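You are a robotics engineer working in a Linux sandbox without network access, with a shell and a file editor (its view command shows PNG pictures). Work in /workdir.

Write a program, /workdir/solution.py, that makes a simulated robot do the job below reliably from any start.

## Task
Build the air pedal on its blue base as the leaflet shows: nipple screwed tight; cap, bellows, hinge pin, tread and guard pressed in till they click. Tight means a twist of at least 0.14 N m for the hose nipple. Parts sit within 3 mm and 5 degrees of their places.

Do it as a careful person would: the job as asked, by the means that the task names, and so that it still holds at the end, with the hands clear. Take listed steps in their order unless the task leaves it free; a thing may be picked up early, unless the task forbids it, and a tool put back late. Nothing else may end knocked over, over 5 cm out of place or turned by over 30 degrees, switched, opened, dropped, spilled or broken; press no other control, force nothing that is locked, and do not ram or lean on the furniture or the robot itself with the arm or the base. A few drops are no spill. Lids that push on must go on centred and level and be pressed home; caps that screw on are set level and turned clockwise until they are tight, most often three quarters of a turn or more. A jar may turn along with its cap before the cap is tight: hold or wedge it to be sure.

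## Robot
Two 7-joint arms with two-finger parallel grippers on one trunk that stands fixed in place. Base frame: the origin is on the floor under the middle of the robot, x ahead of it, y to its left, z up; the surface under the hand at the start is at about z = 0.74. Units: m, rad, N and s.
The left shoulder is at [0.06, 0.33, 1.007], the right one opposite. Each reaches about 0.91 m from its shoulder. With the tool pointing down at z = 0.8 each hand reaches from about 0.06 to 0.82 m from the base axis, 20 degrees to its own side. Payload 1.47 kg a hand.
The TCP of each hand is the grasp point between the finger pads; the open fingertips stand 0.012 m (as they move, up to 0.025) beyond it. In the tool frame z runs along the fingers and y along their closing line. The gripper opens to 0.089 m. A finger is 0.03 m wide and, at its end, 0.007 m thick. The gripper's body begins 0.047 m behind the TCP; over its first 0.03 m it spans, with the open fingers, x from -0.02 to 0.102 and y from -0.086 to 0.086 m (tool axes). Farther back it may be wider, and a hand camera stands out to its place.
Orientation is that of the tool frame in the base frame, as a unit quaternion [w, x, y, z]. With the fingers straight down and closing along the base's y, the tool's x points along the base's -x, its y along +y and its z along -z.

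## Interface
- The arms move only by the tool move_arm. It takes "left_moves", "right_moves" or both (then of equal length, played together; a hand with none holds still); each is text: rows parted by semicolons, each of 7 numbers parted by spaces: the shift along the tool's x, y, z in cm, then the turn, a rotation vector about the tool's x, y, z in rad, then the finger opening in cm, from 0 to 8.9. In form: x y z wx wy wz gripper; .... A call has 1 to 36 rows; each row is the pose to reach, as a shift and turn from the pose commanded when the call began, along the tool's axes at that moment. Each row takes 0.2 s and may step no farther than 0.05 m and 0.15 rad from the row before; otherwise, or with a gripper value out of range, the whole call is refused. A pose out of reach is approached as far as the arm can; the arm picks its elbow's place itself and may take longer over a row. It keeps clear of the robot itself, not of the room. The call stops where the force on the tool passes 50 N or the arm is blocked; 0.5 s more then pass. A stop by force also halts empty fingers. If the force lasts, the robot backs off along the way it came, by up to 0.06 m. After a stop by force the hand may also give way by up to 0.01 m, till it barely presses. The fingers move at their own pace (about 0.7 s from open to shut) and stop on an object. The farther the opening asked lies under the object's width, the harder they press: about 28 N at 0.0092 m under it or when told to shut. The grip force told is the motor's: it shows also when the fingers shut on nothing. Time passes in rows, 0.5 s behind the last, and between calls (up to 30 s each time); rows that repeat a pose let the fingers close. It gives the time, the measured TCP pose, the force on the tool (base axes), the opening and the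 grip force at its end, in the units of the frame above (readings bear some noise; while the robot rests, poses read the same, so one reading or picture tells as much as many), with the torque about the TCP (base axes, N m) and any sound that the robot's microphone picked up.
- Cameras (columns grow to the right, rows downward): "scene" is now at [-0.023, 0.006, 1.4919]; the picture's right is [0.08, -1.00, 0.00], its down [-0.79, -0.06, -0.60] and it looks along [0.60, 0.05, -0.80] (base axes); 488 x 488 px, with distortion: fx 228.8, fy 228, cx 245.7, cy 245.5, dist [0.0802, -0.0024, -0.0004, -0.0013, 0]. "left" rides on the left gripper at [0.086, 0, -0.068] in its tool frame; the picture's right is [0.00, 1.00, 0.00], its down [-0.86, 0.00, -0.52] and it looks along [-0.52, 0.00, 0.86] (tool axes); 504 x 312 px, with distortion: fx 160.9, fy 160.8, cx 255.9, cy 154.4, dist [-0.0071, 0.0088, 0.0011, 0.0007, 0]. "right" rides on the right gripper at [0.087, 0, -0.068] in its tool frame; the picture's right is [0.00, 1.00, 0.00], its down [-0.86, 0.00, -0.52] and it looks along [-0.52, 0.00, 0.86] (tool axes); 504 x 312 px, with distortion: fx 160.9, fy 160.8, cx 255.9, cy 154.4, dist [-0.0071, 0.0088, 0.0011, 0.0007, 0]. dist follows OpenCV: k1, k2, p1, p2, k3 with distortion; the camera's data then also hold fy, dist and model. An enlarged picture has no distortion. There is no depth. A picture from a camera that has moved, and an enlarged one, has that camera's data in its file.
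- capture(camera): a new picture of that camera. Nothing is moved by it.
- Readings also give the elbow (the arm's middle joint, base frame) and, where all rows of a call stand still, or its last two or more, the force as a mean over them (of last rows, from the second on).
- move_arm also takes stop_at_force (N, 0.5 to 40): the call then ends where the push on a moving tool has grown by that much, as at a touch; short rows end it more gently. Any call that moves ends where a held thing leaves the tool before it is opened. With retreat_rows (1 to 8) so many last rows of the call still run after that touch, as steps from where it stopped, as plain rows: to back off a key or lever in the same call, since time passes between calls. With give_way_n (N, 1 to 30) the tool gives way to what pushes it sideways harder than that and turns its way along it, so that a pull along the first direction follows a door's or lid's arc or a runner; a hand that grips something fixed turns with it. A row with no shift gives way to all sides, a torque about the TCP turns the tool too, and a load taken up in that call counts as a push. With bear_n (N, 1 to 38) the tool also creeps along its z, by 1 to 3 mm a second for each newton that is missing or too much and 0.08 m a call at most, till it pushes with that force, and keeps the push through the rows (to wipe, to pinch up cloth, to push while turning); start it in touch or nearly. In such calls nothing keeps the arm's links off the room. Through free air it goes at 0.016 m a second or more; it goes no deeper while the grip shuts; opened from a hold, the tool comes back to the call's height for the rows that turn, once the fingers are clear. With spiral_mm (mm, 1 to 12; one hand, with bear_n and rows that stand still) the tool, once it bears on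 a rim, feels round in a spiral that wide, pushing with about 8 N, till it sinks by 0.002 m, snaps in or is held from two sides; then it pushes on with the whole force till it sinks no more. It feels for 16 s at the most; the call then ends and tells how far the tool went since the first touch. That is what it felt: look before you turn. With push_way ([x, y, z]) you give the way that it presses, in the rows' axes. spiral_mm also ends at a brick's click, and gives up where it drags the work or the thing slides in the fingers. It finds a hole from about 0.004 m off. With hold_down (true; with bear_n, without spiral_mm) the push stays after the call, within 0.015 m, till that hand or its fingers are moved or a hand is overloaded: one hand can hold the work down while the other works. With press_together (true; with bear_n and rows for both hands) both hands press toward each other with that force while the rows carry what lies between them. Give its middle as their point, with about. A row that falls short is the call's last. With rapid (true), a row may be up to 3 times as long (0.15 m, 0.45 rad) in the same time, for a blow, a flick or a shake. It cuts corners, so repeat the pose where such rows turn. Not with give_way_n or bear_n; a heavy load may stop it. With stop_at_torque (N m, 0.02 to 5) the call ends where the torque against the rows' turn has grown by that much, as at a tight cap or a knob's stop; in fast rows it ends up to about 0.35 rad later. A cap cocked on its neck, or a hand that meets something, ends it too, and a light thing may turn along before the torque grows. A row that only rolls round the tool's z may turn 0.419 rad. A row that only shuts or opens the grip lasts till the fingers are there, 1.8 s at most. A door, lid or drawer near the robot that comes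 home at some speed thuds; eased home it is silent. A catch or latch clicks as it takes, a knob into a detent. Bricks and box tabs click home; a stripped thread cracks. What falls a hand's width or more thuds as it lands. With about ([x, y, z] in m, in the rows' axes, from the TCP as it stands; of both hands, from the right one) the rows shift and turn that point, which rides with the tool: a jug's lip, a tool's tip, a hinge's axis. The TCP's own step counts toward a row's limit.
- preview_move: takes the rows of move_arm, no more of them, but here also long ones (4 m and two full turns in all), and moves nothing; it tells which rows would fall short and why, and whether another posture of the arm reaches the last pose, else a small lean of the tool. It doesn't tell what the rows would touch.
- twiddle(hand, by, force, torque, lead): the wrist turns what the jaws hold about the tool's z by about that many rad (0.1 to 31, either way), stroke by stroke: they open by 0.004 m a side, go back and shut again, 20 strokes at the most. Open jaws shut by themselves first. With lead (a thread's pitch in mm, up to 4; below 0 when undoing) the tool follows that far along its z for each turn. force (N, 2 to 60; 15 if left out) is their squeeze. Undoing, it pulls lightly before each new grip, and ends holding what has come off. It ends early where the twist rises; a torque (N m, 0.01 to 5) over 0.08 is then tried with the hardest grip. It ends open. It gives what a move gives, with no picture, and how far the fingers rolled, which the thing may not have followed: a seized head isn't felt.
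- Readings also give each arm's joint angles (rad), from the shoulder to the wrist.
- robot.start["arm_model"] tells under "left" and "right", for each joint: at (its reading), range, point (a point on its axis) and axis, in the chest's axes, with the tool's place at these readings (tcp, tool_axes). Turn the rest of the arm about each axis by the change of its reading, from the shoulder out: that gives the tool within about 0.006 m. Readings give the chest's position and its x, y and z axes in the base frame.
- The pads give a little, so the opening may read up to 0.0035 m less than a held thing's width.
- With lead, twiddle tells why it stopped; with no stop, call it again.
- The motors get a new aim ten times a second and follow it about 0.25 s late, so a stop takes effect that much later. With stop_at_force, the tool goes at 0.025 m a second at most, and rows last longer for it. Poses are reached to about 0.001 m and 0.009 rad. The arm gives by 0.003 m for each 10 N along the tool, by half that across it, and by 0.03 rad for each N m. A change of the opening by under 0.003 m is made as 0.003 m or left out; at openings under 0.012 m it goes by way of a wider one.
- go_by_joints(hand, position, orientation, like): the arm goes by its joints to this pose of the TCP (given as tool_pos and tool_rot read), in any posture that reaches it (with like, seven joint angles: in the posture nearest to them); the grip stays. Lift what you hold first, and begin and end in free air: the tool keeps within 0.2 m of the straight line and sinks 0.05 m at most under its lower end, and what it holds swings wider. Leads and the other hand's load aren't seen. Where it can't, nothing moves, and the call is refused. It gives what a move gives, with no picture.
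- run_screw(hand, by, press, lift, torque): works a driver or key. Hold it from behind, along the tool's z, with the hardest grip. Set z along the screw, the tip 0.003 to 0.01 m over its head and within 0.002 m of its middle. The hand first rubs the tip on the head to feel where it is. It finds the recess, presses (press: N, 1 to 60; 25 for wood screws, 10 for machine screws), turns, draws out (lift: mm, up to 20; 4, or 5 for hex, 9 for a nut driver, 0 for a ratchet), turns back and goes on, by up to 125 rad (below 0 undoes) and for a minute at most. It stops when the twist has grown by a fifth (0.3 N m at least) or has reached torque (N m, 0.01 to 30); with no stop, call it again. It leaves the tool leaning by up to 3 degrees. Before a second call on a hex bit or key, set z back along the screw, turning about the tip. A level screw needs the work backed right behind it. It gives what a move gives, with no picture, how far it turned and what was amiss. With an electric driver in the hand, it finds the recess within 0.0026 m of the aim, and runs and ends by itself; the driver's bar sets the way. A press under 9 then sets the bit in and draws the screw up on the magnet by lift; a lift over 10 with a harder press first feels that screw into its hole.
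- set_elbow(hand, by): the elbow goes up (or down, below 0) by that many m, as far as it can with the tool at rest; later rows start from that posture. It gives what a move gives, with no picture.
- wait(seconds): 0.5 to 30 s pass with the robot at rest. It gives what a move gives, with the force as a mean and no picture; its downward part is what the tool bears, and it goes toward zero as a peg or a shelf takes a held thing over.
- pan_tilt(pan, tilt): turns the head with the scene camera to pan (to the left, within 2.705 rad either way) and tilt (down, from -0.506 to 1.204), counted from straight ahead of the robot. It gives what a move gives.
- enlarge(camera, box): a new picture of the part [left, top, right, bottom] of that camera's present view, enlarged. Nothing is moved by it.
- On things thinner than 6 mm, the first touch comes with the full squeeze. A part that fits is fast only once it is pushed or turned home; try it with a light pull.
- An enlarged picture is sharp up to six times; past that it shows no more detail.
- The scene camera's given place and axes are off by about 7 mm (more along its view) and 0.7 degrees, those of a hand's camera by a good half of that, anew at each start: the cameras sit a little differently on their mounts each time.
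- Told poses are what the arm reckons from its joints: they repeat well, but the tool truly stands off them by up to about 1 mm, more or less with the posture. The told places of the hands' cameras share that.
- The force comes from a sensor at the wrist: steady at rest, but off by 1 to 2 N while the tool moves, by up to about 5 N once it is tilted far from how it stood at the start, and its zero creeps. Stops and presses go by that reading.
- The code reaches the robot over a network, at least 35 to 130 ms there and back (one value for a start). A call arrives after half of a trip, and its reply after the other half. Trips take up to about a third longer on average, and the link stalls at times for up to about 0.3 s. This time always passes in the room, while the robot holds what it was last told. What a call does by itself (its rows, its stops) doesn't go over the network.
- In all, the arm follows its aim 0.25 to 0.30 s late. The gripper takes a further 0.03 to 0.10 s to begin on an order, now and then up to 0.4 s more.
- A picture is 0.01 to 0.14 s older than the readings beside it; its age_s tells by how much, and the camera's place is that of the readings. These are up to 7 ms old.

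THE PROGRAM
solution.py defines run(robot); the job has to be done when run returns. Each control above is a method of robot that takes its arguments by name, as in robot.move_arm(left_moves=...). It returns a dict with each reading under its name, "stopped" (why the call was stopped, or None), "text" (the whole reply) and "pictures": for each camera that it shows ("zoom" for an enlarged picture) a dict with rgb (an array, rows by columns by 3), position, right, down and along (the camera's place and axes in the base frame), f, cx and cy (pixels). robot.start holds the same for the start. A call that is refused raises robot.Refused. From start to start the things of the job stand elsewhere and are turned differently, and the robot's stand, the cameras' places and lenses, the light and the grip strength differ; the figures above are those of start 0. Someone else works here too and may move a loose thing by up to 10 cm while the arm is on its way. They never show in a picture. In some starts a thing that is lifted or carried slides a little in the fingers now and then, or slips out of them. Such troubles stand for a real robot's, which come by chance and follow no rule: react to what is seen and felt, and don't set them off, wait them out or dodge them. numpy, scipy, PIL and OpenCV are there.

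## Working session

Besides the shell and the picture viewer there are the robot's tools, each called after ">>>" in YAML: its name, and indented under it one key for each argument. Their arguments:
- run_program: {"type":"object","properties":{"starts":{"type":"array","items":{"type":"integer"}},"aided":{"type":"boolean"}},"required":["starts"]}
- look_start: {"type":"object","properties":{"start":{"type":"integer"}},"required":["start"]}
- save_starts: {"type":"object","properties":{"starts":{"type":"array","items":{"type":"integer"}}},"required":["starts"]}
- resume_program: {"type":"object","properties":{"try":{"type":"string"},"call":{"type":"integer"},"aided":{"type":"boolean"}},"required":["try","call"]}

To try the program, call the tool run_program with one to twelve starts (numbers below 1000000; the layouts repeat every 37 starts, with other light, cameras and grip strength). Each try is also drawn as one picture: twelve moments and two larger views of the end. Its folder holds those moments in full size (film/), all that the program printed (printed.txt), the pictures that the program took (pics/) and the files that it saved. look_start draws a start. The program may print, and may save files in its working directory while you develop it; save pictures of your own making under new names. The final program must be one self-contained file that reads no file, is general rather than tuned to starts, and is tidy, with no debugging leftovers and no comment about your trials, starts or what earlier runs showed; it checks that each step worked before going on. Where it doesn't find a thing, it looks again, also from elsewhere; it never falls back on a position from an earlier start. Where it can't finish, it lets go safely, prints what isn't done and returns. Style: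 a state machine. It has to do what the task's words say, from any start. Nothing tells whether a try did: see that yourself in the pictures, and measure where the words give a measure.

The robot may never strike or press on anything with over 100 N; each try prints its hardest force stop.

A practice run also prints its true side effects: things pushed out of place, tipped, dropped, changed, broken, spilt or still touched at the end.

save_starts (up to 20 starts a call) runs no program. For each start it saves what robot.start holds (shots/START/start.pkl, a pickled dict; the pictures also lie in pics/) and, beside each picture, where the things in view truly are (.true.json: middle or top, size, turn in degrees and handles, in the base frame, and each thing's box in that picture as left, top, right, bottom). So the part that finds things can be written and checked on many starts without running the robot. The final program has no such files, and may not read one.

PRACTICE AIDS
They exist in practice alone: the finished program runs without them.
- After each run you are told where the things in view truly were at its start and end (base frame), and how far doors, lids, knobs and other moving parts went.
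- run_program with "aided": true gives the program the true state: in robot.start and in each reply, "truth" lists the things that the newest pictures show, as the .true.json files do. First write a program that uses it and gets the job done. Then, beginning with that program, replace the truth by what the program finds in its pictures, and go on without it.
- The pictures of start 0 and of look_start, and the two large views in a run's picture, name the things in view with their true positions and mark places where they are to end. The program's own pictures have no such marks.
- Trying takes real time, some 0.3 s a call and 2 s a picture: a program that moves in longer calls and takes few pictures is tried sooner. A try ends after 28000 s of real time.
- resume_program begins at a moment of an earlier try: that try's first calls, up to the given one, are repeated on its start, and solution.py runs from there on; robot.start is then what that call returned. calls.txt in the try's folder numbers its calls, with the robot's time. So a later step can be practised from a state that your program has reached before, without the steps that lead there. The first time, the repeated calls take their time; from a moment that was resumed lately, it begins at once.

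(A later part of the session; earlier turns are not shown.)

```bash
cd /workdir; cat src/c_arm.py src/d_plan.py
```

```text
# ----------------------------------------------------------------------------
# The arms
# ----------------------------------------------------------------------------

class Setback(Exception):
    """A step did not work; it may be tried again."""


class Chain:
    """The kinematics of one arm, for many postures at once."""

    EASY = np.array([0.0, 0.3, 0.0, 1.7, 0.0, 1.2, 0.0])

    def __init__(self, model, chest):
        self.rest = np.array(model['at'])
        self.low, self.high = np.array(model['range']).T
        self.points = carry(chest, model['point'])
        self.axes = unit(np.array(model['axis']) @ chest[:3, :3].T)
        u, _, vt = np.linalg.svd(np.array(model['tool_axes']).T)
        self.tool = chest @ frame(model['tcp'], u @ vt)

    def forward(self, q):
        """Tool poses, and a point on each joint's axis and that axis."""
        T = np.tile(np.eye(4), (len(q), 1, 1))
        points, axes = [], []
        for point, axis, turn in zip(self.points, self.axes, (q - self.rest).T):
            points.append(T[:, :3, :3] @ point + T[:, :3, 3])
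            axes.append(T[:, :3, :3] @ axis)
            step = np.tile(np.eye(4), (len(q), 1, 1))
            step[:, :3, :3] = rot(turn[:, None] * axis)
            step[:, :3, 3] = point - step[:, :3, :3] @ point
            T = T @ step
        return T @ self.tool, np.stack(points, 1), np.stack(axes, 1)

    def inverse(self, poses, seed=None):
        """Postures for the poses, and how strained each is (infinite where there is none)."""
        if seed is None:
            out = poses[:, :3, 3] - 0.2 * poses[:, :3, 2] - self.points[0]
            easy = np.tile(self.EASY, (len(poses), 1))
            easy[:, 0] = -np.arctan2(out[:, 1], out[:, 0])
            q = easy.copy()
            T = self.forward(q)[0]
            q[:, 6] = -rotvec(T[:, :3, :3].transpose(0, 2, 1) @ poses[:, :3, :3])[:, 2]
        else:
            easy = np.broadcast_to(seed, (len(poses), 7))
            q = easy.copy()
        for k in range(26):
            T, points, axes = self.forward(q)
            miss = np.hstack([poses[:, :3, 3] - T[:, :3, 3],
                              0.3 * rotvec(poses[:, :3, :3] @ T[:, :3, :3].transpose(0, 2, 1))])
            J = np.concatenate([np.cross(axes, T[:, None, :3, 3] - points), 0.3 * axes], 2)
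            pull = (easy - q) * [0.2, 0, 0.4, 0, 0.1, 0, 0] * (k < 16)
            want = miss - np.einsum('nji,nj->ni', J, pull)
            damping = (3e-3 if k < 8 else 1e-4) * np.eye(6)
            step = pull + (J @ np.linalg.solve(J.transpose(0, 2, 1) @ J + damping, want[..., None]))[..., 0]
            q += step / np.maximum(1, np.abs(step).max(1, keepdims=True) / 0.5)
        if seed is None:
            q = wrap(q)
        room = np.minimum(q - self.low, self.high - q).min(1)
        strain = (0.1 * np.sum((q[:, [2, 4]] / 1.5) ** 2, 1) + np.maximum(0, 0.6 - room)
                  + 2 * np.maximum(0, 1.0 - q[:, 3]) + np.maximum(0, q[:, 3] - 2.6))
        usable = (np.linalg.norm(miss, axis=1) < 3e-4) & (room > 0.1) & (q[:, 3] > 0.62)
        return q, np.where(usable, strain, np.inf)

    def link_balls(self, q):
        """Balls that cover the forearm."""
        points = self.forward(q)[1]
        share = np.linspace(0, 1, 5)[None, :, None]
        centres = points[:, None, 5] * (1 - share) + points[:, None, 3] * share
        return np.concatenate([centres, np.full(centres.shape[:2] + (1,), 0.07)], 2)


def between(a, b, share):
    w = rotvec(a[:3, :3].T @ b[:3, :3])
    return frame(a[:3, 3] + share * (b[:3, 3] - a[:3, 3]), a[:3, :3] @ rot(share * w))


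def apart(a, b):
    """The distance and the angle between two poses."""
    return np.linalg.norm(a[:3, 3] - b[:3, 3]), np.linalg.norm(rotvec(a[:3, :3].T @ b[:3, :3]))


class Arm:
    """One arm. aim is the pose that it was last told, pose the one that it reads."""

    def __init__(self, robot, side):
        self.robot, self.side = robot, side
        start = robot.start
        chest = frame(start['chest position'], np.array(start['chest axes']).T)
        self.chain = Chain(start['arm_model'][side], chest)
        self.note(start)
        self.aim, self.asked = self.pose, WIDEST
        self.load, self.hold = None, None
        self.clicks = 0

    def note(self, reply):
        w, x, y, z = reply[self.side + '_tool_rot']
        self.pose = frame(reply[self.side + '_tool_pos'], Rotation.from_quat([x, y, z, w]).as_matrix())
        self.joints = np.array(reply[self.side + '_joint angles'])
        self.opening = reply[self.side + '_opening']
        self.force = np.array(reply[self.side + '_contact_force'])
        self.torque = np.array(reply[self.side + '_ft_torque'])
        self.stopped, self.text = reply['stopped'], reply['text']

    def order(self, control, **arguments):
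        try:
            self.note(control(**arguments))
        except self.robot.Refused as refusal:
            raise Setback('the %s arm refused: %s' % (self.side, refusal))
        self.clicks += 'snap' in self.text or 'click' in self.text
        if self.load:
            self.load.pose = self.pose @ inv(self.hold)

    def play(self, poses, openings=None, **options):
        """Plays the poses as rows. Returns False if it was stopped on the way."""
        openings = np.broadcast_to(self.asked if openings is None else openings, len(poses))
        for first in range(0, len(poses), 36):
            rows = []
            for pose, opening in zip(poses[first:first + 36], openings[first:]):
                step = inv(self.aim) @ pose
                rows.append(' '.join('%.4f' % v for v in (*step[:3, 3] * 100, *rotvec(step[:3, :3]), opening * 100)))
            self.order(self.robot.move_arm, **{self.side + '_moves': ';'.join(rows)}, **options)
            self.asked = opening
            distance, turn = apart(pose, self.pose)
            adrift = distance > 0.012 + 0.001 * np.linalg.norm(self.force) or turn > 0.15
            self.aim = self.pose if self.stopped or adrift else pose
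            if self.stopped:
                return False
        return True

    def rows_to(self, goal, pace=0.04, start=None):
        start = self.aim if start is None else start
        distance, turn = apart(start, goal)
        n = max(1, int(np.ceil(max(distance / pace, turn / 0.14))))
        return [between(start, goal, k / n) for k in range(1, n + 1)]

    def line(self, goal, opening=None, pace=0.04, dwell=0, **options):
        return self.play(self.rows_to(goal, pace) + [goal] * dwell, opening, **options)

    def steer(self, goal, **options):
        """A line that allows for how far the arm stands off its aim."""
        return self.line(goal @ inv(self.pose) @ self.aim, **options)

    def grip(self, opening):
        self.play([self.aim], opening)

    def holding(self):
        return self.opening > self.asked + 0.0007

    def push(self, way, depth, limit, step=0.002, backstop=None):
        """Feels forward, giving way to the sides, till a click, the depth or the force limit. Returns the force.

        The backstop is another arm that leans back against the push so as to stay where it is."""
        zero, start, clicks = self.force, self.pose[:3, 3], self.clicks
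        post = backstop.pose[:3, 3] if backstop else None
        force, aside = 0.0, np.zeros(3)
        for _ in range(70):
            left = depth - (self.pose[:3, 3] - start) @ way
            if left < 0.0003 or force >= limit or self.clicks > clicks:
                break
            if not self.play([shifted(self.aim, way * min(step, left + 0.001) + 0.00015 * aside)]):
                break
            force = (zero - self.force) @ way
            aside = self.force - zero + force * way
            if backstop and force > 5:
                heard = backstop.clicks
                backstop.play([shifted(backstop.aim, np.clip(post - backstop.pose[:3, 3], -0.003, 0.003) * 0.7)])
                self.clicks += backstop.clicks - heard
        return force

    def ease(self):
        """Takes the force off the tool without moving it away."""
        self.line(frame(self.pose[:3, 3], self.aim[:3, :3]), pace=0.01)

    def twist(self, centre):
        """The torque that the tool feels about an upright line through a point."""
        return self.torque[2] + np.cross(self.pose[:3, 3] - centre, self.force)[2]

    def swing_to(self, goal, posture):
        x, y, z, w = Rotation.from_matrix(goal[:3, :3]).as_quat()
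        self.order(self.robot.go_by_joints, hand=self.side, position=goal[:3, 3].tolist(),
                   orientation=[w, x, y, z], like=posture.tolist())
        self.aim = self.pose if self.stopped else goal
        return not self.stopped


# ----------------------------------------------------------------------------
# The bench, and how to move over it
# ----------------------------------------------------------------------------

TABLE = 0.74
DOWNWARD = np.diag([-1.0, 1.0, -1.0])
PLAY = 0.018
HOVER = 0.065
LIFT = 0.05
ROUND = ('nipple', 'cap', 'bellows', 'spring', 'pin')


def on_side(height):
    """A thing lying with its x up and its z along the bench's x."""
    return frame((0, 0, height * MM), rot_z(np.pi) @ rot_y(-np.pi / 2))


def on_head(height):
    return frame((0, 0, height * MM), rot_x(np.pi))


# The ways in which each thing can rest on a level top.
RESTS = {
    'base': [frame()], 'board': [frame()], 'rest': [frame()], 'leaflet': [frame()], 'tread': [frame()],
    'nipple': [on_side(12.2)], 'cap': [on_side(7.4), frame(), on_head(19)],
    'bellows': [frame(), on_side(22)], 'spring': [frame(), on_side(8.3)],
    'treadle': [frame((0, 0, 13 * MM))], 'pin': [on_side(8)], 'guard': [on_side(25), frame()],
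}

# A way to pinch a part, in its frame. The hand comes along toward, or slopes from that about the closing
# axis (degrees); its lowest corner sinks so far past the point (mm).
Pinch = collections.namedtuple('Pinch', 'point closing toward width slopes sink')
X, Y, Z = np.eye(3)
LEANS = (0, 14, -14, 28, -28, 42, -42)
PINCHES = {
    'nipple': [Pinch((0, 0, z), Y, -X, 24.4, (0, 25, 45, -25, -34, -46, -52), 10) for z in (9, 12, 18)]
              + [Pinch((0, 0, 7), Y, -Z, 24.4, (0, 12, 24), 5.5), Pinch((0, 0, 8.5), Z, -X, 35, LEANS, 6)]
              + [Pinch((0, 0, z), Y, -X, 24.4, (0, 25, -25), 1.9) for z in (6, -4, 16)],
    'cap': [Pinch((0, 0, z), Y, -X, 14.8, (0, 25, 45, -25, -36, -44, -52, -60), 5.5) for z in (11, 14, 16)]
           + [Pinch((0, 0, 13), Y, -Z, 14.8, (0, 14, 28), 8), Pinch((0, 0, 7), Y, Z, 14.8, (0, -33, -46), 8),
              Pinch((0, 0, 9.5), Z, -X, 19, LEANS, 5)],
    'bellows': [Pinch((0, 0, 15), Y, -Z, 44, (0, 14, 28, 42), 9), Pinch((0, 0, 17), Y, -X, 44, (0, -34, -50), 10)],
    'spring': [Pinch((0, 0, 22), Y, -Z, 16.6, (0, 14, 28, 42), 9),
               Pinch((0, 0, 23), Y, -X, 16.6, (0, -25, -33, -46, -52), 6)],
    'pin': [Pinch((0, 0, z), Y, -X, 16, (0, -12), 5.8) for z in (19, 22)]
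           + [Pinch((0, 0, 8), Y, -X, 16, (0, 25, -25, 42, -42), 5.5)],
    'treadle': [Pinch((x, 0, 7), Y, -Z, 58, LEANS, 9) for x in (55, 42, 70)],
    'tread': [Pinch((x, 0, 8), Y, -Z, 48, LEANS + (52, -52), 5) for x in (0, 15, 28)],
    'guard': [Pinch((14, s * 48, 55), Y, -X, 3, (0, 25, 45, -20, -32, -46), 12) for s in SIDES]
             + [Pinch((14, 0, 93.5), Z, -X, 3, LEANS, 12), Pinch((0, 0, 88), X, -Z, 50, LEANS[:5], 10)],
}
KNURL, KNURL_OPEN = Pinch((0, 0, 8), Y, -Z, 24.4, (), 5), 0.036
SQUEEZE = collections.defaultdict(lambda: 0.012, bellows=0.007, spring=0.007)

# The steps of the leaflet. A part goes to its seat (in the base's frame) along way. It is free till it is
# within clear of the seat, goes on by itself to within hang, and is then fastened (mm).
Step = collections.namedtuple('Step', 'kind seat way clear hang fasten')
STEPS = [
    Step('nipple', frame((BOSS[0] * MM, 0, 23 * MM)), -Z, 9, 4, 'screw'),
    Step('cap', frame((BOSS[0] * MM, 0, 35 * MM)), -Z, 14, 1.3, 'press'),
    Step('bellows', frame((STUD[0] * MM, 0, 11 * MM)), -Z, 9, 1.3, 'press'),
    Step('spring', frame((POST[0] * MM, POST[1] * MM, 11 * MM)), -Z, 16, 0, None),
    Step('spring', frame((POST[0] * MM, -POST[1] * MM, 11 * MM)), -Z, 16, 0, None),
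    Step('treadle', frame((HINGE[0] * MM, 0, HINGE[1] * MM)), -Z, 28, 0, None),
    Step('pin', frame((HINGE[0] * MM, -38 * MM, HINGE[1] * MM), rot_z(-np.pi / 2)) @ on_side(0), Y, 78.4, 1.3, 'press'),
    Step('tread', frame(((HINGE[0] + np.mean(PEG_HOLES)) * MM, 0, 40.7 * MM)), -Z, 3, 1.3, 'press'),
    Step('guard', frame((SLOT[0] * MM, 0, 11 * MM)), -Z, 14, 1.3, 'press'),
]
SEAT_OF = {step.kind: step.seat for step in STEPS}


def twins(kind):
    """The poses of a part, in its own frame, in which it looks and works the same."""
    count = 16 if kind in ROUND else 2 if kind in ('tread', 'guard') else 1
    turns = [frame(R=rot_z(2 * np.pi * k / count)) for k in range(count)]
    if kind == 'spring':
        turns += [on_head(29.5) @ T for T in turns]
    return np.array(turns)


def like(kind, pose, model):
    """Of the poses in which a part looks the same as at pose, the one that is turned least from the model."""
    alike = pose @ twins(kind)
    pose = alike[np.einsum('nij,ij->n', alike[:, :3, :3], model[:3, :3]).argmax()]
    if kind in ROUND:
        return frame(pose[:3, 3], rot(swing(model[:3, 2], pose[:3, 2])) @ model[:3, :3])
    return pose


def pinch_pose(pinch, slope, side):
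    """The tool's pose in the frame of a part that it pinches."""
    y, z = side * pinch.closing, rot(slope * pinch.closing) @ pinch.toward
    R = np.stack([np.cross(y, z), y, z], 1)
    lean = abs(slope)
    across = (14.5 - pinch.sink * np.sin(lean)) * min(1, lean / rad(25))
    depth = (pinch.sink - (14.5 - across) * np.sin(lean)) / np.cos(lean)
    on_pad = np.array([across * np.sign(R[:, 0] @ pinch.toward), 0, tip_length(pinch.width * MM) / MM - depth])
    return frame((pinch.point - R @ on_pad) * MM, R)


@functools.lru_cache(None)
def holds(kind):
    """All ways to hold a part: poses of the tool in its frame, the widths, how poor each is, the points."""
    found = []
    for rank, pinch in enumerate(PINCHES[kind]):
        balls = hand_balls(pinch.width * MM + PLAY)
        for slope, side in itertools.product(rad(pinch.slopes), SIDES):
            pose = pinch_pose(pinch, slope, side)
            if kind == 'pin' and pinch.point[2] > 15 and pose[2, 0] < 0:
                continue
            if (SHAPES[kind].gap(carry(pose, balls[:, :3])) > balls[:, 3] + 0.002).all():
                fault = 0.04 * rank + 0.5 * abs(slope) + 1.2 * (pinch.sink < 3) + 0.5 * (kind in ROUND) * pinch.closing[2]
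                found.append((pose, pinch.width * MM, fault, np.multiply(pinch.point, MM)))
    return [np.array(column) for column in zip(*found)]


class Thing:
    """fitted: it sits on the base. glimpse: how it showed in the wide picture in which it was found."""

    def __init__(self, kind, pose):
        self.kind, self.shape, self.pose = kind, SHAPES[kind], pose
< truncated lines 310-383 >
        gaps = [(balls[..., 2] - balls[..., 3]).min(1) - TABLE]
        for shape, pose in self.obstacles(without):
            corners = carry(pose, shape.corners)
            near = np.nonzero(((lows < corners.max(0)[:, None]) & (highs > corners.min(0)[:, None])).all(0))[0]
            gap = np.full(len(flat), enough)
            if len(near):
                radii = flat[near, 3]
                gap[near] = shape.gap(carry(inv(pose), flat[near, :3]), radii + enough) - radii
            gaps.append(gap.reshape(balls.shape[:2]).min(1))
        return np.stack(gaps, 1)

    def crowding(self, poses, opening, without=(), least=0.0012):
        """How tight it is for a hand at each pose: 0 if free, infinite if it would touch."""
        gaps = self.gaps(place_balls(poses, hand_balls(opening)), without)
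        cost = np.sum(np.maximum(0, 1 - gaps / np.r_[0.004, [0.010] * (gaps.shape[1] - 1)]) ** 2, 1)
        return np.where(gaps.min(1) > least, cost, np.inf)

    def effort(self, arm, poses):
        """The strain of an arm at each pose, infinite if it cannot be there."""
        postures, strain = arm.chain.inverse(poses)
        free = self.gaps(arm.chain.link_balls(postures)).min(1) > 0.005
        off_trunk = backed(poses, 0.25)[:, 0, 3] > 0.22
        return np.where(free & off_trunk, strain, np.inf)

    def access(self, arm, thing, poses, widths, rise, skew=0.0, least=0.0012):
        """The cost of taking or leaving a thing with the tool at each pose; it comes or goes by rise."""
        cost = np.where(poses[:, 2, 2] < -0.3, 0.0, np.inf)
        if thing.kind in ROUND:
            cost[np.abs(poses[:, 2, 1]) > 0.3] = np.inf
        lifted = shifted(poses, rise)
        for width in np.unique(widths):
            wide = spread_for(width, skew)
            for where, opening, without in (
                    (poses, width, [thing]), (poses, wide, [] if skew else [thing]), (lifted, width, [thing]),
                    (backed(poses, 0.025), wide, [thing]), (shifted(poses, rise / 2), width, [thing]),
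                    (backed(poses, HOVER), wide, [thing])):
                todo = np.nonzero((widths == width) & np.isfinite(cost))[0]
                if len(todo):
                    cost[todo] += 0.4 * self.crowding(where[todo], opening, without, least)
        for where in (poses, lifted, backed(poses, HOVER)):
            todo = np.nonzero(np.isfinite(cost))[0]
            if len(todo):
                cost[todo] += 0.4 * self.effort(arm, where[todo])
        return cost

    def costs(self, arm, thing, places, which, rise=LIFT * UP, skew=0.0):
        """For a thing at each of the places and each chosen hold: the least cost, that tool pose, that hold."""
        poses, widths, _, points = holds(thing.kind)
        alike = twins(thing.kind)[None]
        grips = np.broadcast_to(alike @ poses[which, None], (len(places), len(which)) + alike.shape[1:])
        tools = places[:, None, None] @ grips
        if skew:
            pivots = places[:, None, None] @ alike @ np.array([frame(point) for point in points[which]])[:, None]
            tools = shifted(frame(R=rot_z(skew)) @ shifted(tools, -pivots[..., :3, 3]), pivots[..., :3, 3])
        widths = np.broadcast_to(widths[which][None, :, None], tools.shape[:3])
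        cost = self.access(arm, thing, tools.reshape(-1, 4, 4), widths.ravel(), rise, skew).reshape(tools.shape[:3])
        best = cost.argmin(2)[..., None, None, None]
        return cost.min(2), np.take_along_axis(tools, best, 2)[:, :, 0], np.take_along_axis(grips, best, 2)[:, :, 0]

    def options(self, arms, thing, place, rise=LIFT * UP, skew=0.0):
        """For each arm: the cost of every hold of a thing at a place, the tool poses and the holds."""
        faults = holds(thing.kind)[2]
        found = {}
        for arm in arms:
            cost, tools, grips = self.costs(arm, thing, place[None], np.arange(len(faults)), rise, skew)
            found[arm] = cost[0] + faults / 2, tools[0], grips[0]
        return found

    def free_places(self, thing):
        """Poses in which a thing could be put down in the open, handy for the arms."""
        spots = np.array([(x, y, TABLE) for x in np.arange(0.42, 0.66, 0.03) for y in np.arange(-0.42, 0.43, 0.03)])
        obstacles = self.obstacles([thing])
        room = np.min([shape.gap(carry(inv(pose), spots + 0.005 * UP)) for shape, pose in obstacles], axis=0)
        room -= thing.shape.radius
        chosen = []
        for side in SIDES:
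            merit = np.minimum(room, 0.07) - 0.12 * np.linalg.norm(spots[:, :2] - (0.5, side * 0.22), axis=1)
            best = np.where((room > 0.01) & (spots[:, 1] * side > 0), merit, -np.inf)
            chosen += [spots[best.argmax()]] * bool(np.isfinite(best.max()))
        places = []
        for spot, rest in itertools.product(chosen, RESTS[thing.kind]):
            centred = shifted(rest, -carry(rest, thing.shape.middle) * [1, 1, 0])
            count = 1 if thing.kind in ROUND and abs(rest[2, 2]) > 0.5 else 12
            places += [frame(spot, rot_z(2 * np.pi * k / count)) @ centred for k in range(count)]
        return np.array(places).reshape(-1, 4, 4)

    def plan(self, arms, thing, seat, rise, placing):
        """How to take a thing so that one of the placing arms can bring it to its seat.

        If no good hold serves both ends, the plan leads to a place where it can be taken anew."""
        leave, widths = self.options(placing, thing, seat, rise), holds(thing.kind)[1]
        plans, places, onward = [], None, None
        for skew in rad([0, 20, -20, 33, -33]):
            take = self.options(arms, thing, thing.pose, skew=skew)
            for arm in placing:
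                total = take[arm][0] + leave[arm][0] + 2 * abs(skew)
                k = total.argmin()
                plans.append(Plan(total[k], arm, widths[k], skew, take[arm][1][k], take[arm][2][k], None))
            if not skew and min(plan.cost for plan in plans) < 1.6:
                break
            if places is None:
                places, onward = self.stopovers(thing, leave)
            for arm in arms:
                which = [k for k in np.argsort(take[arm][0])[:16] if np.isfinite(take[arm][0][k])]
                if which and len(places):
                    total = 0.5 * (self.costs(arm, thing, places, which)[0] + take[arm][0][which])
                    total += onward[:, None] + 0.8 + 2 * abs(skew)
                    i, j = np.unravel_index(total.argmin(), total.shape)
                    k = which[j]
                    plans.append(Plan(total[i, j], arm, widths[k], skew, take[arm][1][k], take[arm][2][k], places[i]))
            if not skew and min(plan.cost for plan in plans) < 2.4:
                break
        best = min(plans, key=lambda plan: plan.cost)
        if not np.isfinite(best.cost):
            raise Setback('no hand can take the ' + thing.kind)
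        return best

    def stopovers(self, thing, leave):
        """Free places from which a thing can go on to its seat, and the cost of that."""
        places = self.free_places(thing)
        onward = np.full(len(places), np.inf)
        for arm, (cost, _, _) in leave.items():
            which = [k for k in np.argsort(cost)[:32:2] if np.isfinite(cost[k])]
            if which and len(places):
                onward = np.minimum(onward, (self.costs(arm, thing, places, which)[0] + cost[which]).min(1))
        good = onward < min(onward.min(initial=np.inf) + 1.0, 1e3)
        return places[good], onward[good]

    def allows(self, arm, thing, tool, plan):
        """Whether a plan still works with the tool at a slightly different pose."""
        return np.isfinite(self.access(arm, thing, tool[None], np.array([plan.width]), LIFT * UP, plan.skew, 0.0)[0])

    def drop_off(self, arm, places, rise):
        """Of the places for the thing that an arm holds, the one that suits its hold best; None if none does."""
        thing = arm.load
        places = (np.array(places)[:, None] @ twins(thing.kind)).reshape(-1, 4, 4)
        widths = np.full(len(places), max(arm.opening, 0.003))
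        cost = self.access(arm, thing, places @ arm.hold, widths, rise, least=-0.0005)
        return places[cost.argmin()] if np.isfinite(cost.min()) else None

    def tips_at(self, arms, thing, point, way, opening):
        """The arm and the pose that best bring the fingertips to a point on a thing, to push it along way."""
        if abs(way[2]) > 0.5:
            yaws, leans = rad(np.arange(0, 360, 20)), rad([0, 15, -15, 30, -30, 42, -42])
            turns = [rot_z(yaw) @ rot_y(lean) @ DOWNWARD for yaw in yaws for lean in leans]
        else:
            turns = [rot(lean * np.cross(way, UP)) @ rot_z(heading(way) + yaw) @ DOWNWARD
                     for lean in rad([20, 12, 30]) for yaw in (0, np.pi)]
        edges = [(14.5 * MM * np.sign(np.round(R[:, 0] @ way, 3)), 0, tip_length(opening)) for R in turns]
        poses = np.array([frame(point - R @ edge, R) for R, edge in zip(turns, edges)])
        cost = 3 * (1 + poses[:, 2, 2]) + self.crowding(poses, opening, [thing])
        cost += self.crowding(shifted(poses, 0.03 * UP - 0.012 * way), opening)
        found = []
        for rank, arm in enumerate(arms):
            total = cost + 0.3 * rank + 0.5 * sum(self.effort(arm, shifted(poses, dz * UP)) for dz in (-0.005, 0.042))
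            found.append((total.min(), rank, arm, poses[total.argmin()]))
        if not np.isfinite(min(found)[0]):
            raise Setback('no fingertip can get to the ' + thing.kind)
        return min(found)[2:]

    def stroke(self, arms, thing, seat):
        """The arm, the first pose and the angle of the clockwise stroke that best turns a part on its seat."""
        yaws, found = rad(np.arange(180, -180, -10)), []
        for (rank, arm), slope in itertools.product(enumerate(arms), (0, 12, -12, 24, -24, 36, -36, 46, -46)):
            hold = pinch_pose(KNURL, rad(slope), 1)
            poses = np.array([seat @ frame(R=rot_z(yaw)) @ hold for yaw in yaws])
            postures = arm.chain.inverse(poses)[0]
            cost = self.effort(arm, poses) + self.effort(arm, backed(poses, 0.05))
            cost += self.crowding(poses, KNURL_OPEN, [thing, self.base])
            cost[~np.isfinite(self.crowding(poses, KNURL_OPEN, [thing]))] = np.inf
            cost[np.abs(postures - np.roll(postures, 1, 0)).max(1) > 0.6] = np.inf
            for first, count in itertools.product(range(36), range(6, 17)):
                run = np.arange(first, first + count) % 36
                found.append((cost[run].mean() / 2 + cost[run].max() / 4 + 16 / count + abs(slope) / 60 + 0.2 * rank,
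                              len(found), arm, poses[first], rad(10) * (count - 1)))
        if not np.isfinite(min(found)[0]):
            raise Setback('no hand can turn the ' + thing.kind)
        return min(found)[2:]

    def outlook(self, arm, target, yaws, distance=0.22):
        """A pose from which a hand's camera sees a point past the fingers, turned by one of the yaws."""
        outward = unit(np.cross(target - arm.chain.points[0], UP))
        sight = np.array([0.087 - 0.25 * distance, 0, 0.97 * distance - 0.068])
        turns = [(lean, rot(rad(lean) * outward) @ rot_z(yaw) @ DOWNWARD) for lean in (0, 15, 30) for yaw in yaws]
        poses = np.array([frame(target - R @ sight, R) for _, R in turns])
        cost = self.effort(arm, poses) + self.crowding(poses, WIDEST) + [lean / 100 for lean, _ in turns]
        if not np.isfinite(cost.min()):
            raise Setback('the %s hand cannot look there' % arm.side)
        return poses[cost.argmin()]

    def bulk(self, arm, poses):
        """Balls that cover a hand and its load at each pose."""
        balls = hand_balls(arm.opening)
        if arm.load:
            balls = np.vstack([balls, np.insert(carry(inv(arm.hold), arm.load.shape.rim), 3, 0.001, axis=1)])
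        return place_balls(poses, balls)

    def stand_off(self, arm):
        """Takes a hand that is close to something into free air, the way that has most room."""
        for _ in range(3):
            if self.gaps(self.bulk(arm, arm.pose[None]), [arm.load], 0.03).min() > 0.012:
                return
            homeward = unit((arm.chain.points[0] - arm.pose[:3, 3]) * [1, 1, 0])
            merits, ways = [], [UP, -arm.pose[:3, 2], unit(UP + homeward)]
            for way in ways:
                poses = np.array([shifted(arm.pose, way * distance) for distance in (0.008, 0.016, 0.028, 0.04)])
                reachable = np.isfinite(arm.chain.inverse(poses[-1:], arm.joints)[1][0])
                merits.append(np.minimum(self.gaps(self.bulk(arm, poses), [arm.load], 0.03).min(1), 0.012).sum() + reachable)
            arm.line(shifted(arm.aim, 0.04 * ways[np.argmax(merits)]), pace=0.01)

    def route(self, arm, start, end, splits=3):
        """Postures through which an arm gets from start to end with room to spare."""
        path = np.linspace(start, end, 25)
        poses = arm.chain.forward(path)[0]
        balls = np.concatenate([self.bulk(arm, poses), arm.chain.link_balls(path)], 1)
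        gaps = self.gaps(balls, [arm.load], 0.03).min(1)
        places = poses[:, :3, 3]
        tight = gaps.min() < min(0.02, 0.8 * gaps[0], 0.8 * gaps[-1])
        sags = places[:, 2].min() < min(places[0, 2], places[-1, 2]) - 0.035
        strays = np.linalg.norm(places - np.linspace(places[0], places[-1], 25), axis=1).max() > 0.17
        if not (tight or sags or strays or np.abs(end - start).max() > 2.8):
            return [end]
        k = int(np.clip(gaps.argmin(), 3, 21)) if tight else 12
        middle = np.linspace(places[0], places[-1], 25)[k]
        for rise in (0.02, 0.06, 0.11, 0.18) if splits else ():
            place = (places[k] + middle) / 2
            place[2] = max(places[k, 2], middle[2]) + rise
            via, strain = arm.chain.inverse(frame(place, poses[k, :3, :3])[None], path[k])
            if np.isfinite(strain[0]):
                legs = [self.route(arm, a, b, splits - 1) for a, b in ((start, via[0]), (via[0], end))]
                if all(legs):
                    return legs[0] + legs[1]
        return []

    def travel(self, arm, goal):
        """Takes a hand through free air to a pose."""
        self.stand_off(arm)
        postures, strain = arm.chain.inverse(goal[None])
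        stages = self.route(arm, arm.joints, postures[0]) if np.isfinite(strain[0]) else []
        if not stages:
            raise Setback('the %s arm has no free way' % arm.side)
        for k, posture in enumerate(stages, 1):
            if not arm.swing_to(goal if k == len(stages) else arm.chain.forward(posture[None])[0][0], posture):
                raise Setback('the %s arm was stopped: %s' % (arm.side, arm.stopped))

    def park(self, arm):
        side = 1 if arm.side == 'left' else -1
        goal = frame((0.33, side * 0.47, 0.98), rot_z(side * np.pi / 2) @ DOWNWARD)
        if apart(arm.pose, goal)[0] > 0.02:
            self.travel(arm, goal)
```

```bash
cd /workdir; sed -n 118,205p src/d_plan.py; cat src/e_camera.py src/f_sight.py
```

```text
class Thing:
    """fitted: it sits on the base. glimpse: how it showed in the wide picture in which it was found."""

    def __init__(self, kind, pose):
        self.kind, self.shape, self.pose = kind, SHAPES[kind], pose
        self.fitted = False
        self.glimpse = None

    @property
    def corners(self):
        return carry(self.pose, self.shape.corners)

    @property
    def middle(self):
        return carry(self.pose, self.shape.middle)


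def place_balls(poses, balls):
    centres = balls[:, :3] @ poses[:, :3, :3].transpose(0, 2, 1) + poses[:, None, :3, 3]
    return np.concatenate([centres, np.broadcast_to(balls[:, 3:], centres.shape[:2] + (1,))], 2)


def backed(poses, distance):
    """Tool poses drawn back along their fingers."""
    return poses @ frame((0, 0, -distance))


def spread_for(width, skew=0.0):
    """How wide the fingers open to come down over a part that lies askew to them."""
    return min(width / np.cos(skew) + 0.022 * np.tan(abs(skew)) + PLAY, WIDEST)


# tool is where the hand takes the part. hold is that pose in the part's frame once the fingers have squared it.
Plan = collections.namedtuple('Plan', 'cost arm width skew tool hold stopover')


class Bench:
    """What stands where, and how much room that leaves for a hand."""

    def __init__(self):
        self.things = []
        self.base = None
        self.surroundings = []
        self.sides = (-0.45, 0.45)

    def fence(self, base):
        """Keeps the hands off the other jobs at the two sides of the base."""
        motor = block((50, 400), (-800, -545), (0, 200))
        cord = prism(np.vstack([arc((190, -425), 85, 0, 180, 9), [(120, -570), (275, -570)]]), 0, 13)
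        plug = block((232, 288), (-490, -385), (0, 26))
        side_job = block((20, 120), (430, 900), (0, 220))
        side_parts = block((-300, 120), (440, 900), (0, 35))
        self.surroundings = [(Shape([solid]), frame(base.pose[:3, 3]))
                             for solid in (motor, cord, plug, side_job, side_parts)]
        self.sides = base.pose[1, 3] + np.array([-0.47, 0.385])

    def move_base(self, pose):
        for thing in self.things:
            if thing.fitted:
                thing.pose = pose @ np.linalg.solve(self.base.pose, thing.pose)
        self.base.pose = pose

    def within(self, places):
        x, y = places[..., 0], places[..., 1]
        return (x > 0.29) & (x < 1.0) & (y > self.sides[0]) & (y < self.sides[1])

    def besides(self, *things):
        return [thing for thing in self.things if thing not in things]

    def all(self, *kinds):
        return [thing for thing in self.things if thing.kind in kinds]

    def obstacles(self, without=()):
        return self.surroundings + [(t.shape, t.pose) for t in self.things if t not in without]

    def gaps(self, balls, without=(), enough=0.01):
        """For each set of balls, its clearance from the table and from every obstacle."""
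        flat = balls.reshape(-1, 4)
        lows, highs = (np.ascontiguousarray(flat.T[:3] + s * (flat[:, 3] + enough)) for s in (-1, 1))
        gaps = [(balls[..., 2] - balls[..., 3]).min(1) - TABLE]
        for shape, pose in self.obstacles(without):
            corners = carry(pose, shape.corners)
            near = np.nonzero(((lows < corners.max(0)[:, None]) & (highs > corners.min(0)[:, None])).all(0))[0]
            gap = np.full(len(flat), enough)
            if len(near):
                radii = flat[near, 3]
                gap[near] = shape.gap(carry(inv(pose), flat[near, :3]), radii + enough) - radii


# ----------------------------------------------------------------------------
# The cameras
# ----------------------------------------------------------------------------

class Camera:
    """The scene camera, or the one that rides on an arm. mount is its error, once that is known."""

    def __init__(self, robot, name, data, arm=None):
        self.robot, self.name, self.arm = robot, name, arm
        self.mount = np.zeros(6)
        self.whole = View(data)
        self.seat = inv(arm.pose) @ self.whole.told if arm else None

    def look(self, points, margin=0.012):
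        """An enlarged picture that shows the points and a margin (m) round them."""
        whole = self.whole
        if self.arm:
            whole.told = self.arm.pose @ self.seat
        whole.remount(self.mount)
        size = np.array([whole.width, whole.height])
        pixels = whole.project(points)
        pad = margin * whole.f / max(np.median(whole.depth(points)), 0.05)
        low, high = np.clip(pixels.min(0) - pad, 0, size), np.clip(pixels.max(0) + pad, 0, size)
        half = size / 2 * np.clip(((high - low) / size).max(), 1 / 6, 1)
        centre = np.clip((low + high) / 2, half, size - half)
        box = np.round(np.r_[centre - half, centre + half]).astype(int).tolist()
        view = View(self.robot.enlarge(camera=self.name, box=box)['pictures']['zoom'], self.mount)
        view.hand = (view.told @ inv(self.seat), self.arm.opening) if self.arm else None
        return view


# ----------------------------------------------------------------------------
# Finding things in pictures
# ----------------------------------------------------------------------------

# Each paint against the table's wood: log of red/green, of blue/green and of brightness; then their spreads.
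PAINTS = {
    'wood': ((0, 0, -0.1), (0.08, 0.15, 0.35)),
    'brown': ((0.16, 0.1, -0.55), (0.08, 0.15, 0.35)),
    'blue': ((-0.62, 0.92, -0.7), (0.25, 0.22, 0.7)),
    'red': ((1.0, 0.3, -0.6), (0.35, 0.25, 0.6)),
    'green': ((-1.0, -0.1, -0.8), (0.4, 0.3, 0.7)),
    'yellow': ((0.08, -1.05, -0.3), (0.13, 0.4, 0.6)),
    'pale': ((-0.23, 0.46, 0.15), (0.1, 0.15, 0.45)),
    'black': ((-0.2, 0.42, -1.4), (0.13, 0.2, 0.45)),
}
PAINT_OF = {'base': 'blue', 'nipple': 'yellow', 'cap': 'red', 'bellows': 'black', 'spring': 'green', 'pin': 'red',
            'treadle': 'pale', 'tread': 'black', 'guard': 'yellow', 'board': 'brown', 'rest': 'brown',
            'leaflet': 'pale'}


@functools.lru_cache(8)
def paint_maps(view):
    """For each paint, how likely each pixel is to show it."""
    r, g, b = np.log(view.smooth + 4).transpose(2, 0, 1)
    tint = np.stack([r - g, b - g, np.log(view.smooth.mean(2) + 4)], -1)
    woody = (np.abs(tint[..., 0] - 0.16) < 0.2) & (np.abs(tint[..., 1] + 0.42) < 0.27)
    woody &= view.smooth[..., 0] < 252
    woody &= tint[..., 2] >= np.median(tint[woody][:, 2] if woody.any() else 0)
    tint -= np.median(tint[woody], 0) if woody.mean() > 0.01 else (0.2, -0.42, 5.0)
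    odds = {}
    for name, (mean, spread) in PAINTS.items():
        miss = np.sum(((tint - np.float32(mean)) / np.float32(spread)) ** 2, -1)
        odds[name] = (1 + miss / 6) ** -5
    total = sum(odds.values())
    return {name: chance / total for name, chance in odds.items()}


def silhouette(view, solids, pose, size=None, scale=1.0, corner=(0, 0)):
    """The pixels that solids cover, in a picture that is shrunk by scale and begins at corner."""
    mask = np.zeros(size or (view.height, view.width), np.uint8)
    for solid in solids:
        pixels = (view.project(carry(pose, solid.corners)) + 0.5) * scale - 0.5 - corner
        cv2.fillConvexPoly(mask, cv2.convexHull(np.int32(np.clip(pixels, -9e3, 9e3) * 16)), 1, shift=4)
    return mask


def painted(kind):
    return SHAPES[kind].solids[:1] if kind == 'pin' else SHAPES[kind].solids


@functools.lru_cache(16)
def fingers(opening):
    half, tip = opening / 2 / MM - 0.3, tip_length(opening) / MM + 0.7
    outline = np.array([(half, tip), (half + 9, tip), (half + 16, tip - 18), (half + 22, tip - 60), (half, tip - 60)])
    return Shape([prism(outline * [s, 1], -16, 16, axis=0) for s in SIDES])


def covers_in(view, others):
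    """What may hide a thing in a view: the other things, and the fingers beside a hand's camera."""
    covers = [(t.shape, t.pose) for t in others]
    return covers + [(fingers(round(view.hand[1], 3)), view.hand[0])] if view.hand else covers


def paint_of(view, kind, known=()):
    """Where a view shows the paint of a kind, other than on things that are known."""
    paint = paint_maps(view)[PAINT_OF[kind]].copy()
    alike = [t for t in known if t.kind == 'leaflet' or PAINT_OF[t.kind] == PAINT_OF[kind]]
    for shape, pose in covers_in(view, alike):
        paint[cv2.dilate(silhouette(view, shape.solids, pose), np.ones((3, 3))) > 0] = 0
    return paint


class Search:
    """A view made ready for sliding the outline of one kind of thing across it."""

    def __init__(self, view, kind, place, known=()):
        self.view, self.kind, self.shape = view, kind, SHAPES[kind]
        self.pixel = view.depth(place) / view.f
        self.scale = min(1.0, 26 * self.pixel / self.shape.radius)
        shrunk = functools.partial(cv2.resize, dsize=None, fx=self.scale, fy=self.scale, interpolation=cv2.INTER_AREA)
        tone = shrunk(np.log(view.smooth + 30))
        gx, gy = (cv2.Sobel(tone, cv2.CV_32F, dx, 1 - dx) / 8 for dx in (1, 0))
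        xx, xy, yy = (np.sum(a * b, 2) for a, b in ((gx, gx), (gx, gy), (gy, gy)))
        lines = cv2.GaussianBlur(np.dstack([xx - yy, 2 * xy]) / (xx + yy + 0.003)[..., None], (0, 0), 0.7)
        self.paint = shrunk(paint_of(view, kind, known))
        self.field = np.dstack([lines, self.paint])

    def spots(self, level, allowed):
        """The allowed places on a level at which most of the paint gathers."""
        size = self.shape.radius * self.scale / self.pixel
        places = self.view.on_level((np.indices(self.paint.shape)[::-1].transpose(1, 2, 0) + 0.5) / self.scale - 0.5, level)
        gathered = cv2.GaussianBlur(self.paint * allowed(places), (0, 0), 0.55 * size)
        peaks = (gathered == cv2.dilate(gathered, np.ones((int(size) | 1,) * 2))) & (gathered > 0.06)
        return places[peaks][np.argsort(-gathered[peaks])]

    def slide(self, pose, reach):
        """The best score of a pose when it is slid up to reach along the table, and where."""
        view, steps = self.view, int(reach * self.scale / self.pixel) + 1
        outline = Outline(view, self.shape, pose, covers_in(view, ()), 1 / self.scale)
        if len(outline.pixels) < 12:
            return -1.0, pose
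        pixels = np.round((outline.pixels + 0.5) * self.scale - 0.5).astype(int)
        corner = pixels.min(0) - 4
        size = tuple(pixels.max(0)[::-1] + 5 - corner[::-1])
        template = np.zeros(size + (3,), np.float32)
        nx, ny = outline.normals.T
        np.add.at(template, tuple((pixels - corner).T[::-1]), np.c_[nx * nx - ny * ny, 2 * nx * ny, 0 * nx] / len(nx))
        inner = silhouette(view, painted(self.kind), pose, size, self.scale, corner)
        rim = cv2.dilate(inner, np.ones((7, 7))) - inner
        template[..., 2] = 0.7 * (inner / max(1, inner.sum()) - rim / max(1, rim.sum()))
        start = np.float32([[1, 0, steps - corner[0]], [0, 1, steps - corner[1]]])
        window = cv2.warpAffine(self.field, start, (size[1] + 2 * steps, size[0] + 2 * steps), flags=cv2.INTER_NEAREST)
        _, score, _, best = cv2.minMaxLoc(cv2.matchTemplate(window, template, cv2.TM_CCORR))
        middle = carry(pose, self.shape.middle)
        target = view.on_level(view.project(middle) + (np.array(best) - steps) / self.scale, middle[2])
        return score, shifted(pose, target - middle)


def moved(pose, x, centre, axes):
    """A pose turned about a centre and shifted; x holds the shift and the turn in the given axes."""
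    return shifted(turned(pose, axes @ x[3:6], centre), axes @ x[:3])


def misses(view, outline, pose):
    return np.sum((view.project(carry(pose, outline.points)) - outline.found) * outline.normals, 1)


Fit = collections.namedtuple('Fit', 'score pose')


def refine(views, kind, pose, spread, others=(), reach=0.004, axes=np.eye(3), pivot=None):
    """Moves a pose, by about spread, till its edges meet those in the views. The score tells how many do."""
    shape, x = SHAPES[kind], np.zeros(6)
    centre = carry(pose, shape.middle)
    pivot = centre if pivot is None else pivot
    near = [t for t in others if np.linalg.norm(t.middle - centre) < t.shape.radius + shape.radius + 0.06]
    pixel = min(view.depth(centre) / view.f for view in views)

    def residuals(x):
        return np.concatenate([misses(v, o, moved(pose, x, pivot, axes)) for v, o in zip(views, outlines)])
    for share in (1, 0.25, 0.18, 0.12, 0.08):
        spacing = np.clip(shape.radius / pixel / 20, 1.5, 4)
        outlines = [Outline(view, shape, moved(pose, x, pivot, axes), covers_in(view, near), spacing) for view in views]
        if sum(len(outline.points) for outline in outlines) < 15:
            return Fit(0.0, pose)
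        span = max(2.0, share * reach / pixel)
        if share == 1:
            edges = []
            for view, outline in zip(views, outlines):
                slope, peak = outline.slopes(view, int(span) + 2)
                edges.append(strength(slope[:, 1:-1]) * peak)
                outline.found = outline.pixels
            some = slice(None, None, len(np.vstack(edges)) // 300 + 1)
            x = anneal(np.vstack(edges)[some], derivative(residuals, x)[1][some], spread)
        else:
            for view, outline in zip(views, outlines):
                outline.search(view, span)
            weight = np.concatenate([outline.weight for outline in outlines])
            x = solve(residuals, x, weight / 4, max(1.0, 0.4 * span), spread)
    close = max(1.0, 0.0003 / pixel)
    return Fit(np.mean(weight / (1 + (residuals(x) / close) ** 2)), moved(pose, x, pivot, axes))


def calibrate(views, base, loose, sure=False):
    """The error of a camera's mount, and the base's true pose, from views of the base."""
    shape, x = SHAPES['base'], np.zeros(12)
    firm = 1e-6 if sure else 1
    spread = np.r_[np.multiply(loose, (0.007, 0.007, 0.014, 0.012, 0.012, 0.012)),
                   0.02 * firm, 0.02 * firm, 1e-6, 1e-6, 1e-6, 0.05 * firm]
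    guesses = []
    for view in views:
        view.remount(np.zeros(6))
        start = Search(view, 'base', base[:3, 3]).slide(base, 0.045)[1]
        guesses.append(refine([view], 'base', start, (0.01, 0.01, 0.01, 0.01, 0.01, 0.04), reach=0.009).pose)
    for reach in (2, 7, 5, 3, 2, 2):
        outlines = [Outline(view, shape, guess, covers_in(view, ()), 3) for view, guess in zip(views, guesses)]
        for view, outline in zip(views, outlines):
            outline.search(view, reach)

        def residuals(x):
            for view in views:
                view.remount(x[:6])
            pose = moved(base, x[6:], base[:3, 3], np.eye(3))
            return np.concatenate([misses(view, outline, pose) for view, outline in zip(views, outlines)])
        weight = np.concatenate([outline.weight for outline in outlines])
        for scale in (30, 4, 1):
            x = solve(residuals, x, weight / 4 * scale ** 2, scale, spread)
        score = np.mean(weight / (1 + residuals(x) ** 2))
        guesses = [moved(base, x[6:], base[:3, 3], np.eye(3))] * len(views)
    return x[:6], Fit(score, guesses[0])
```

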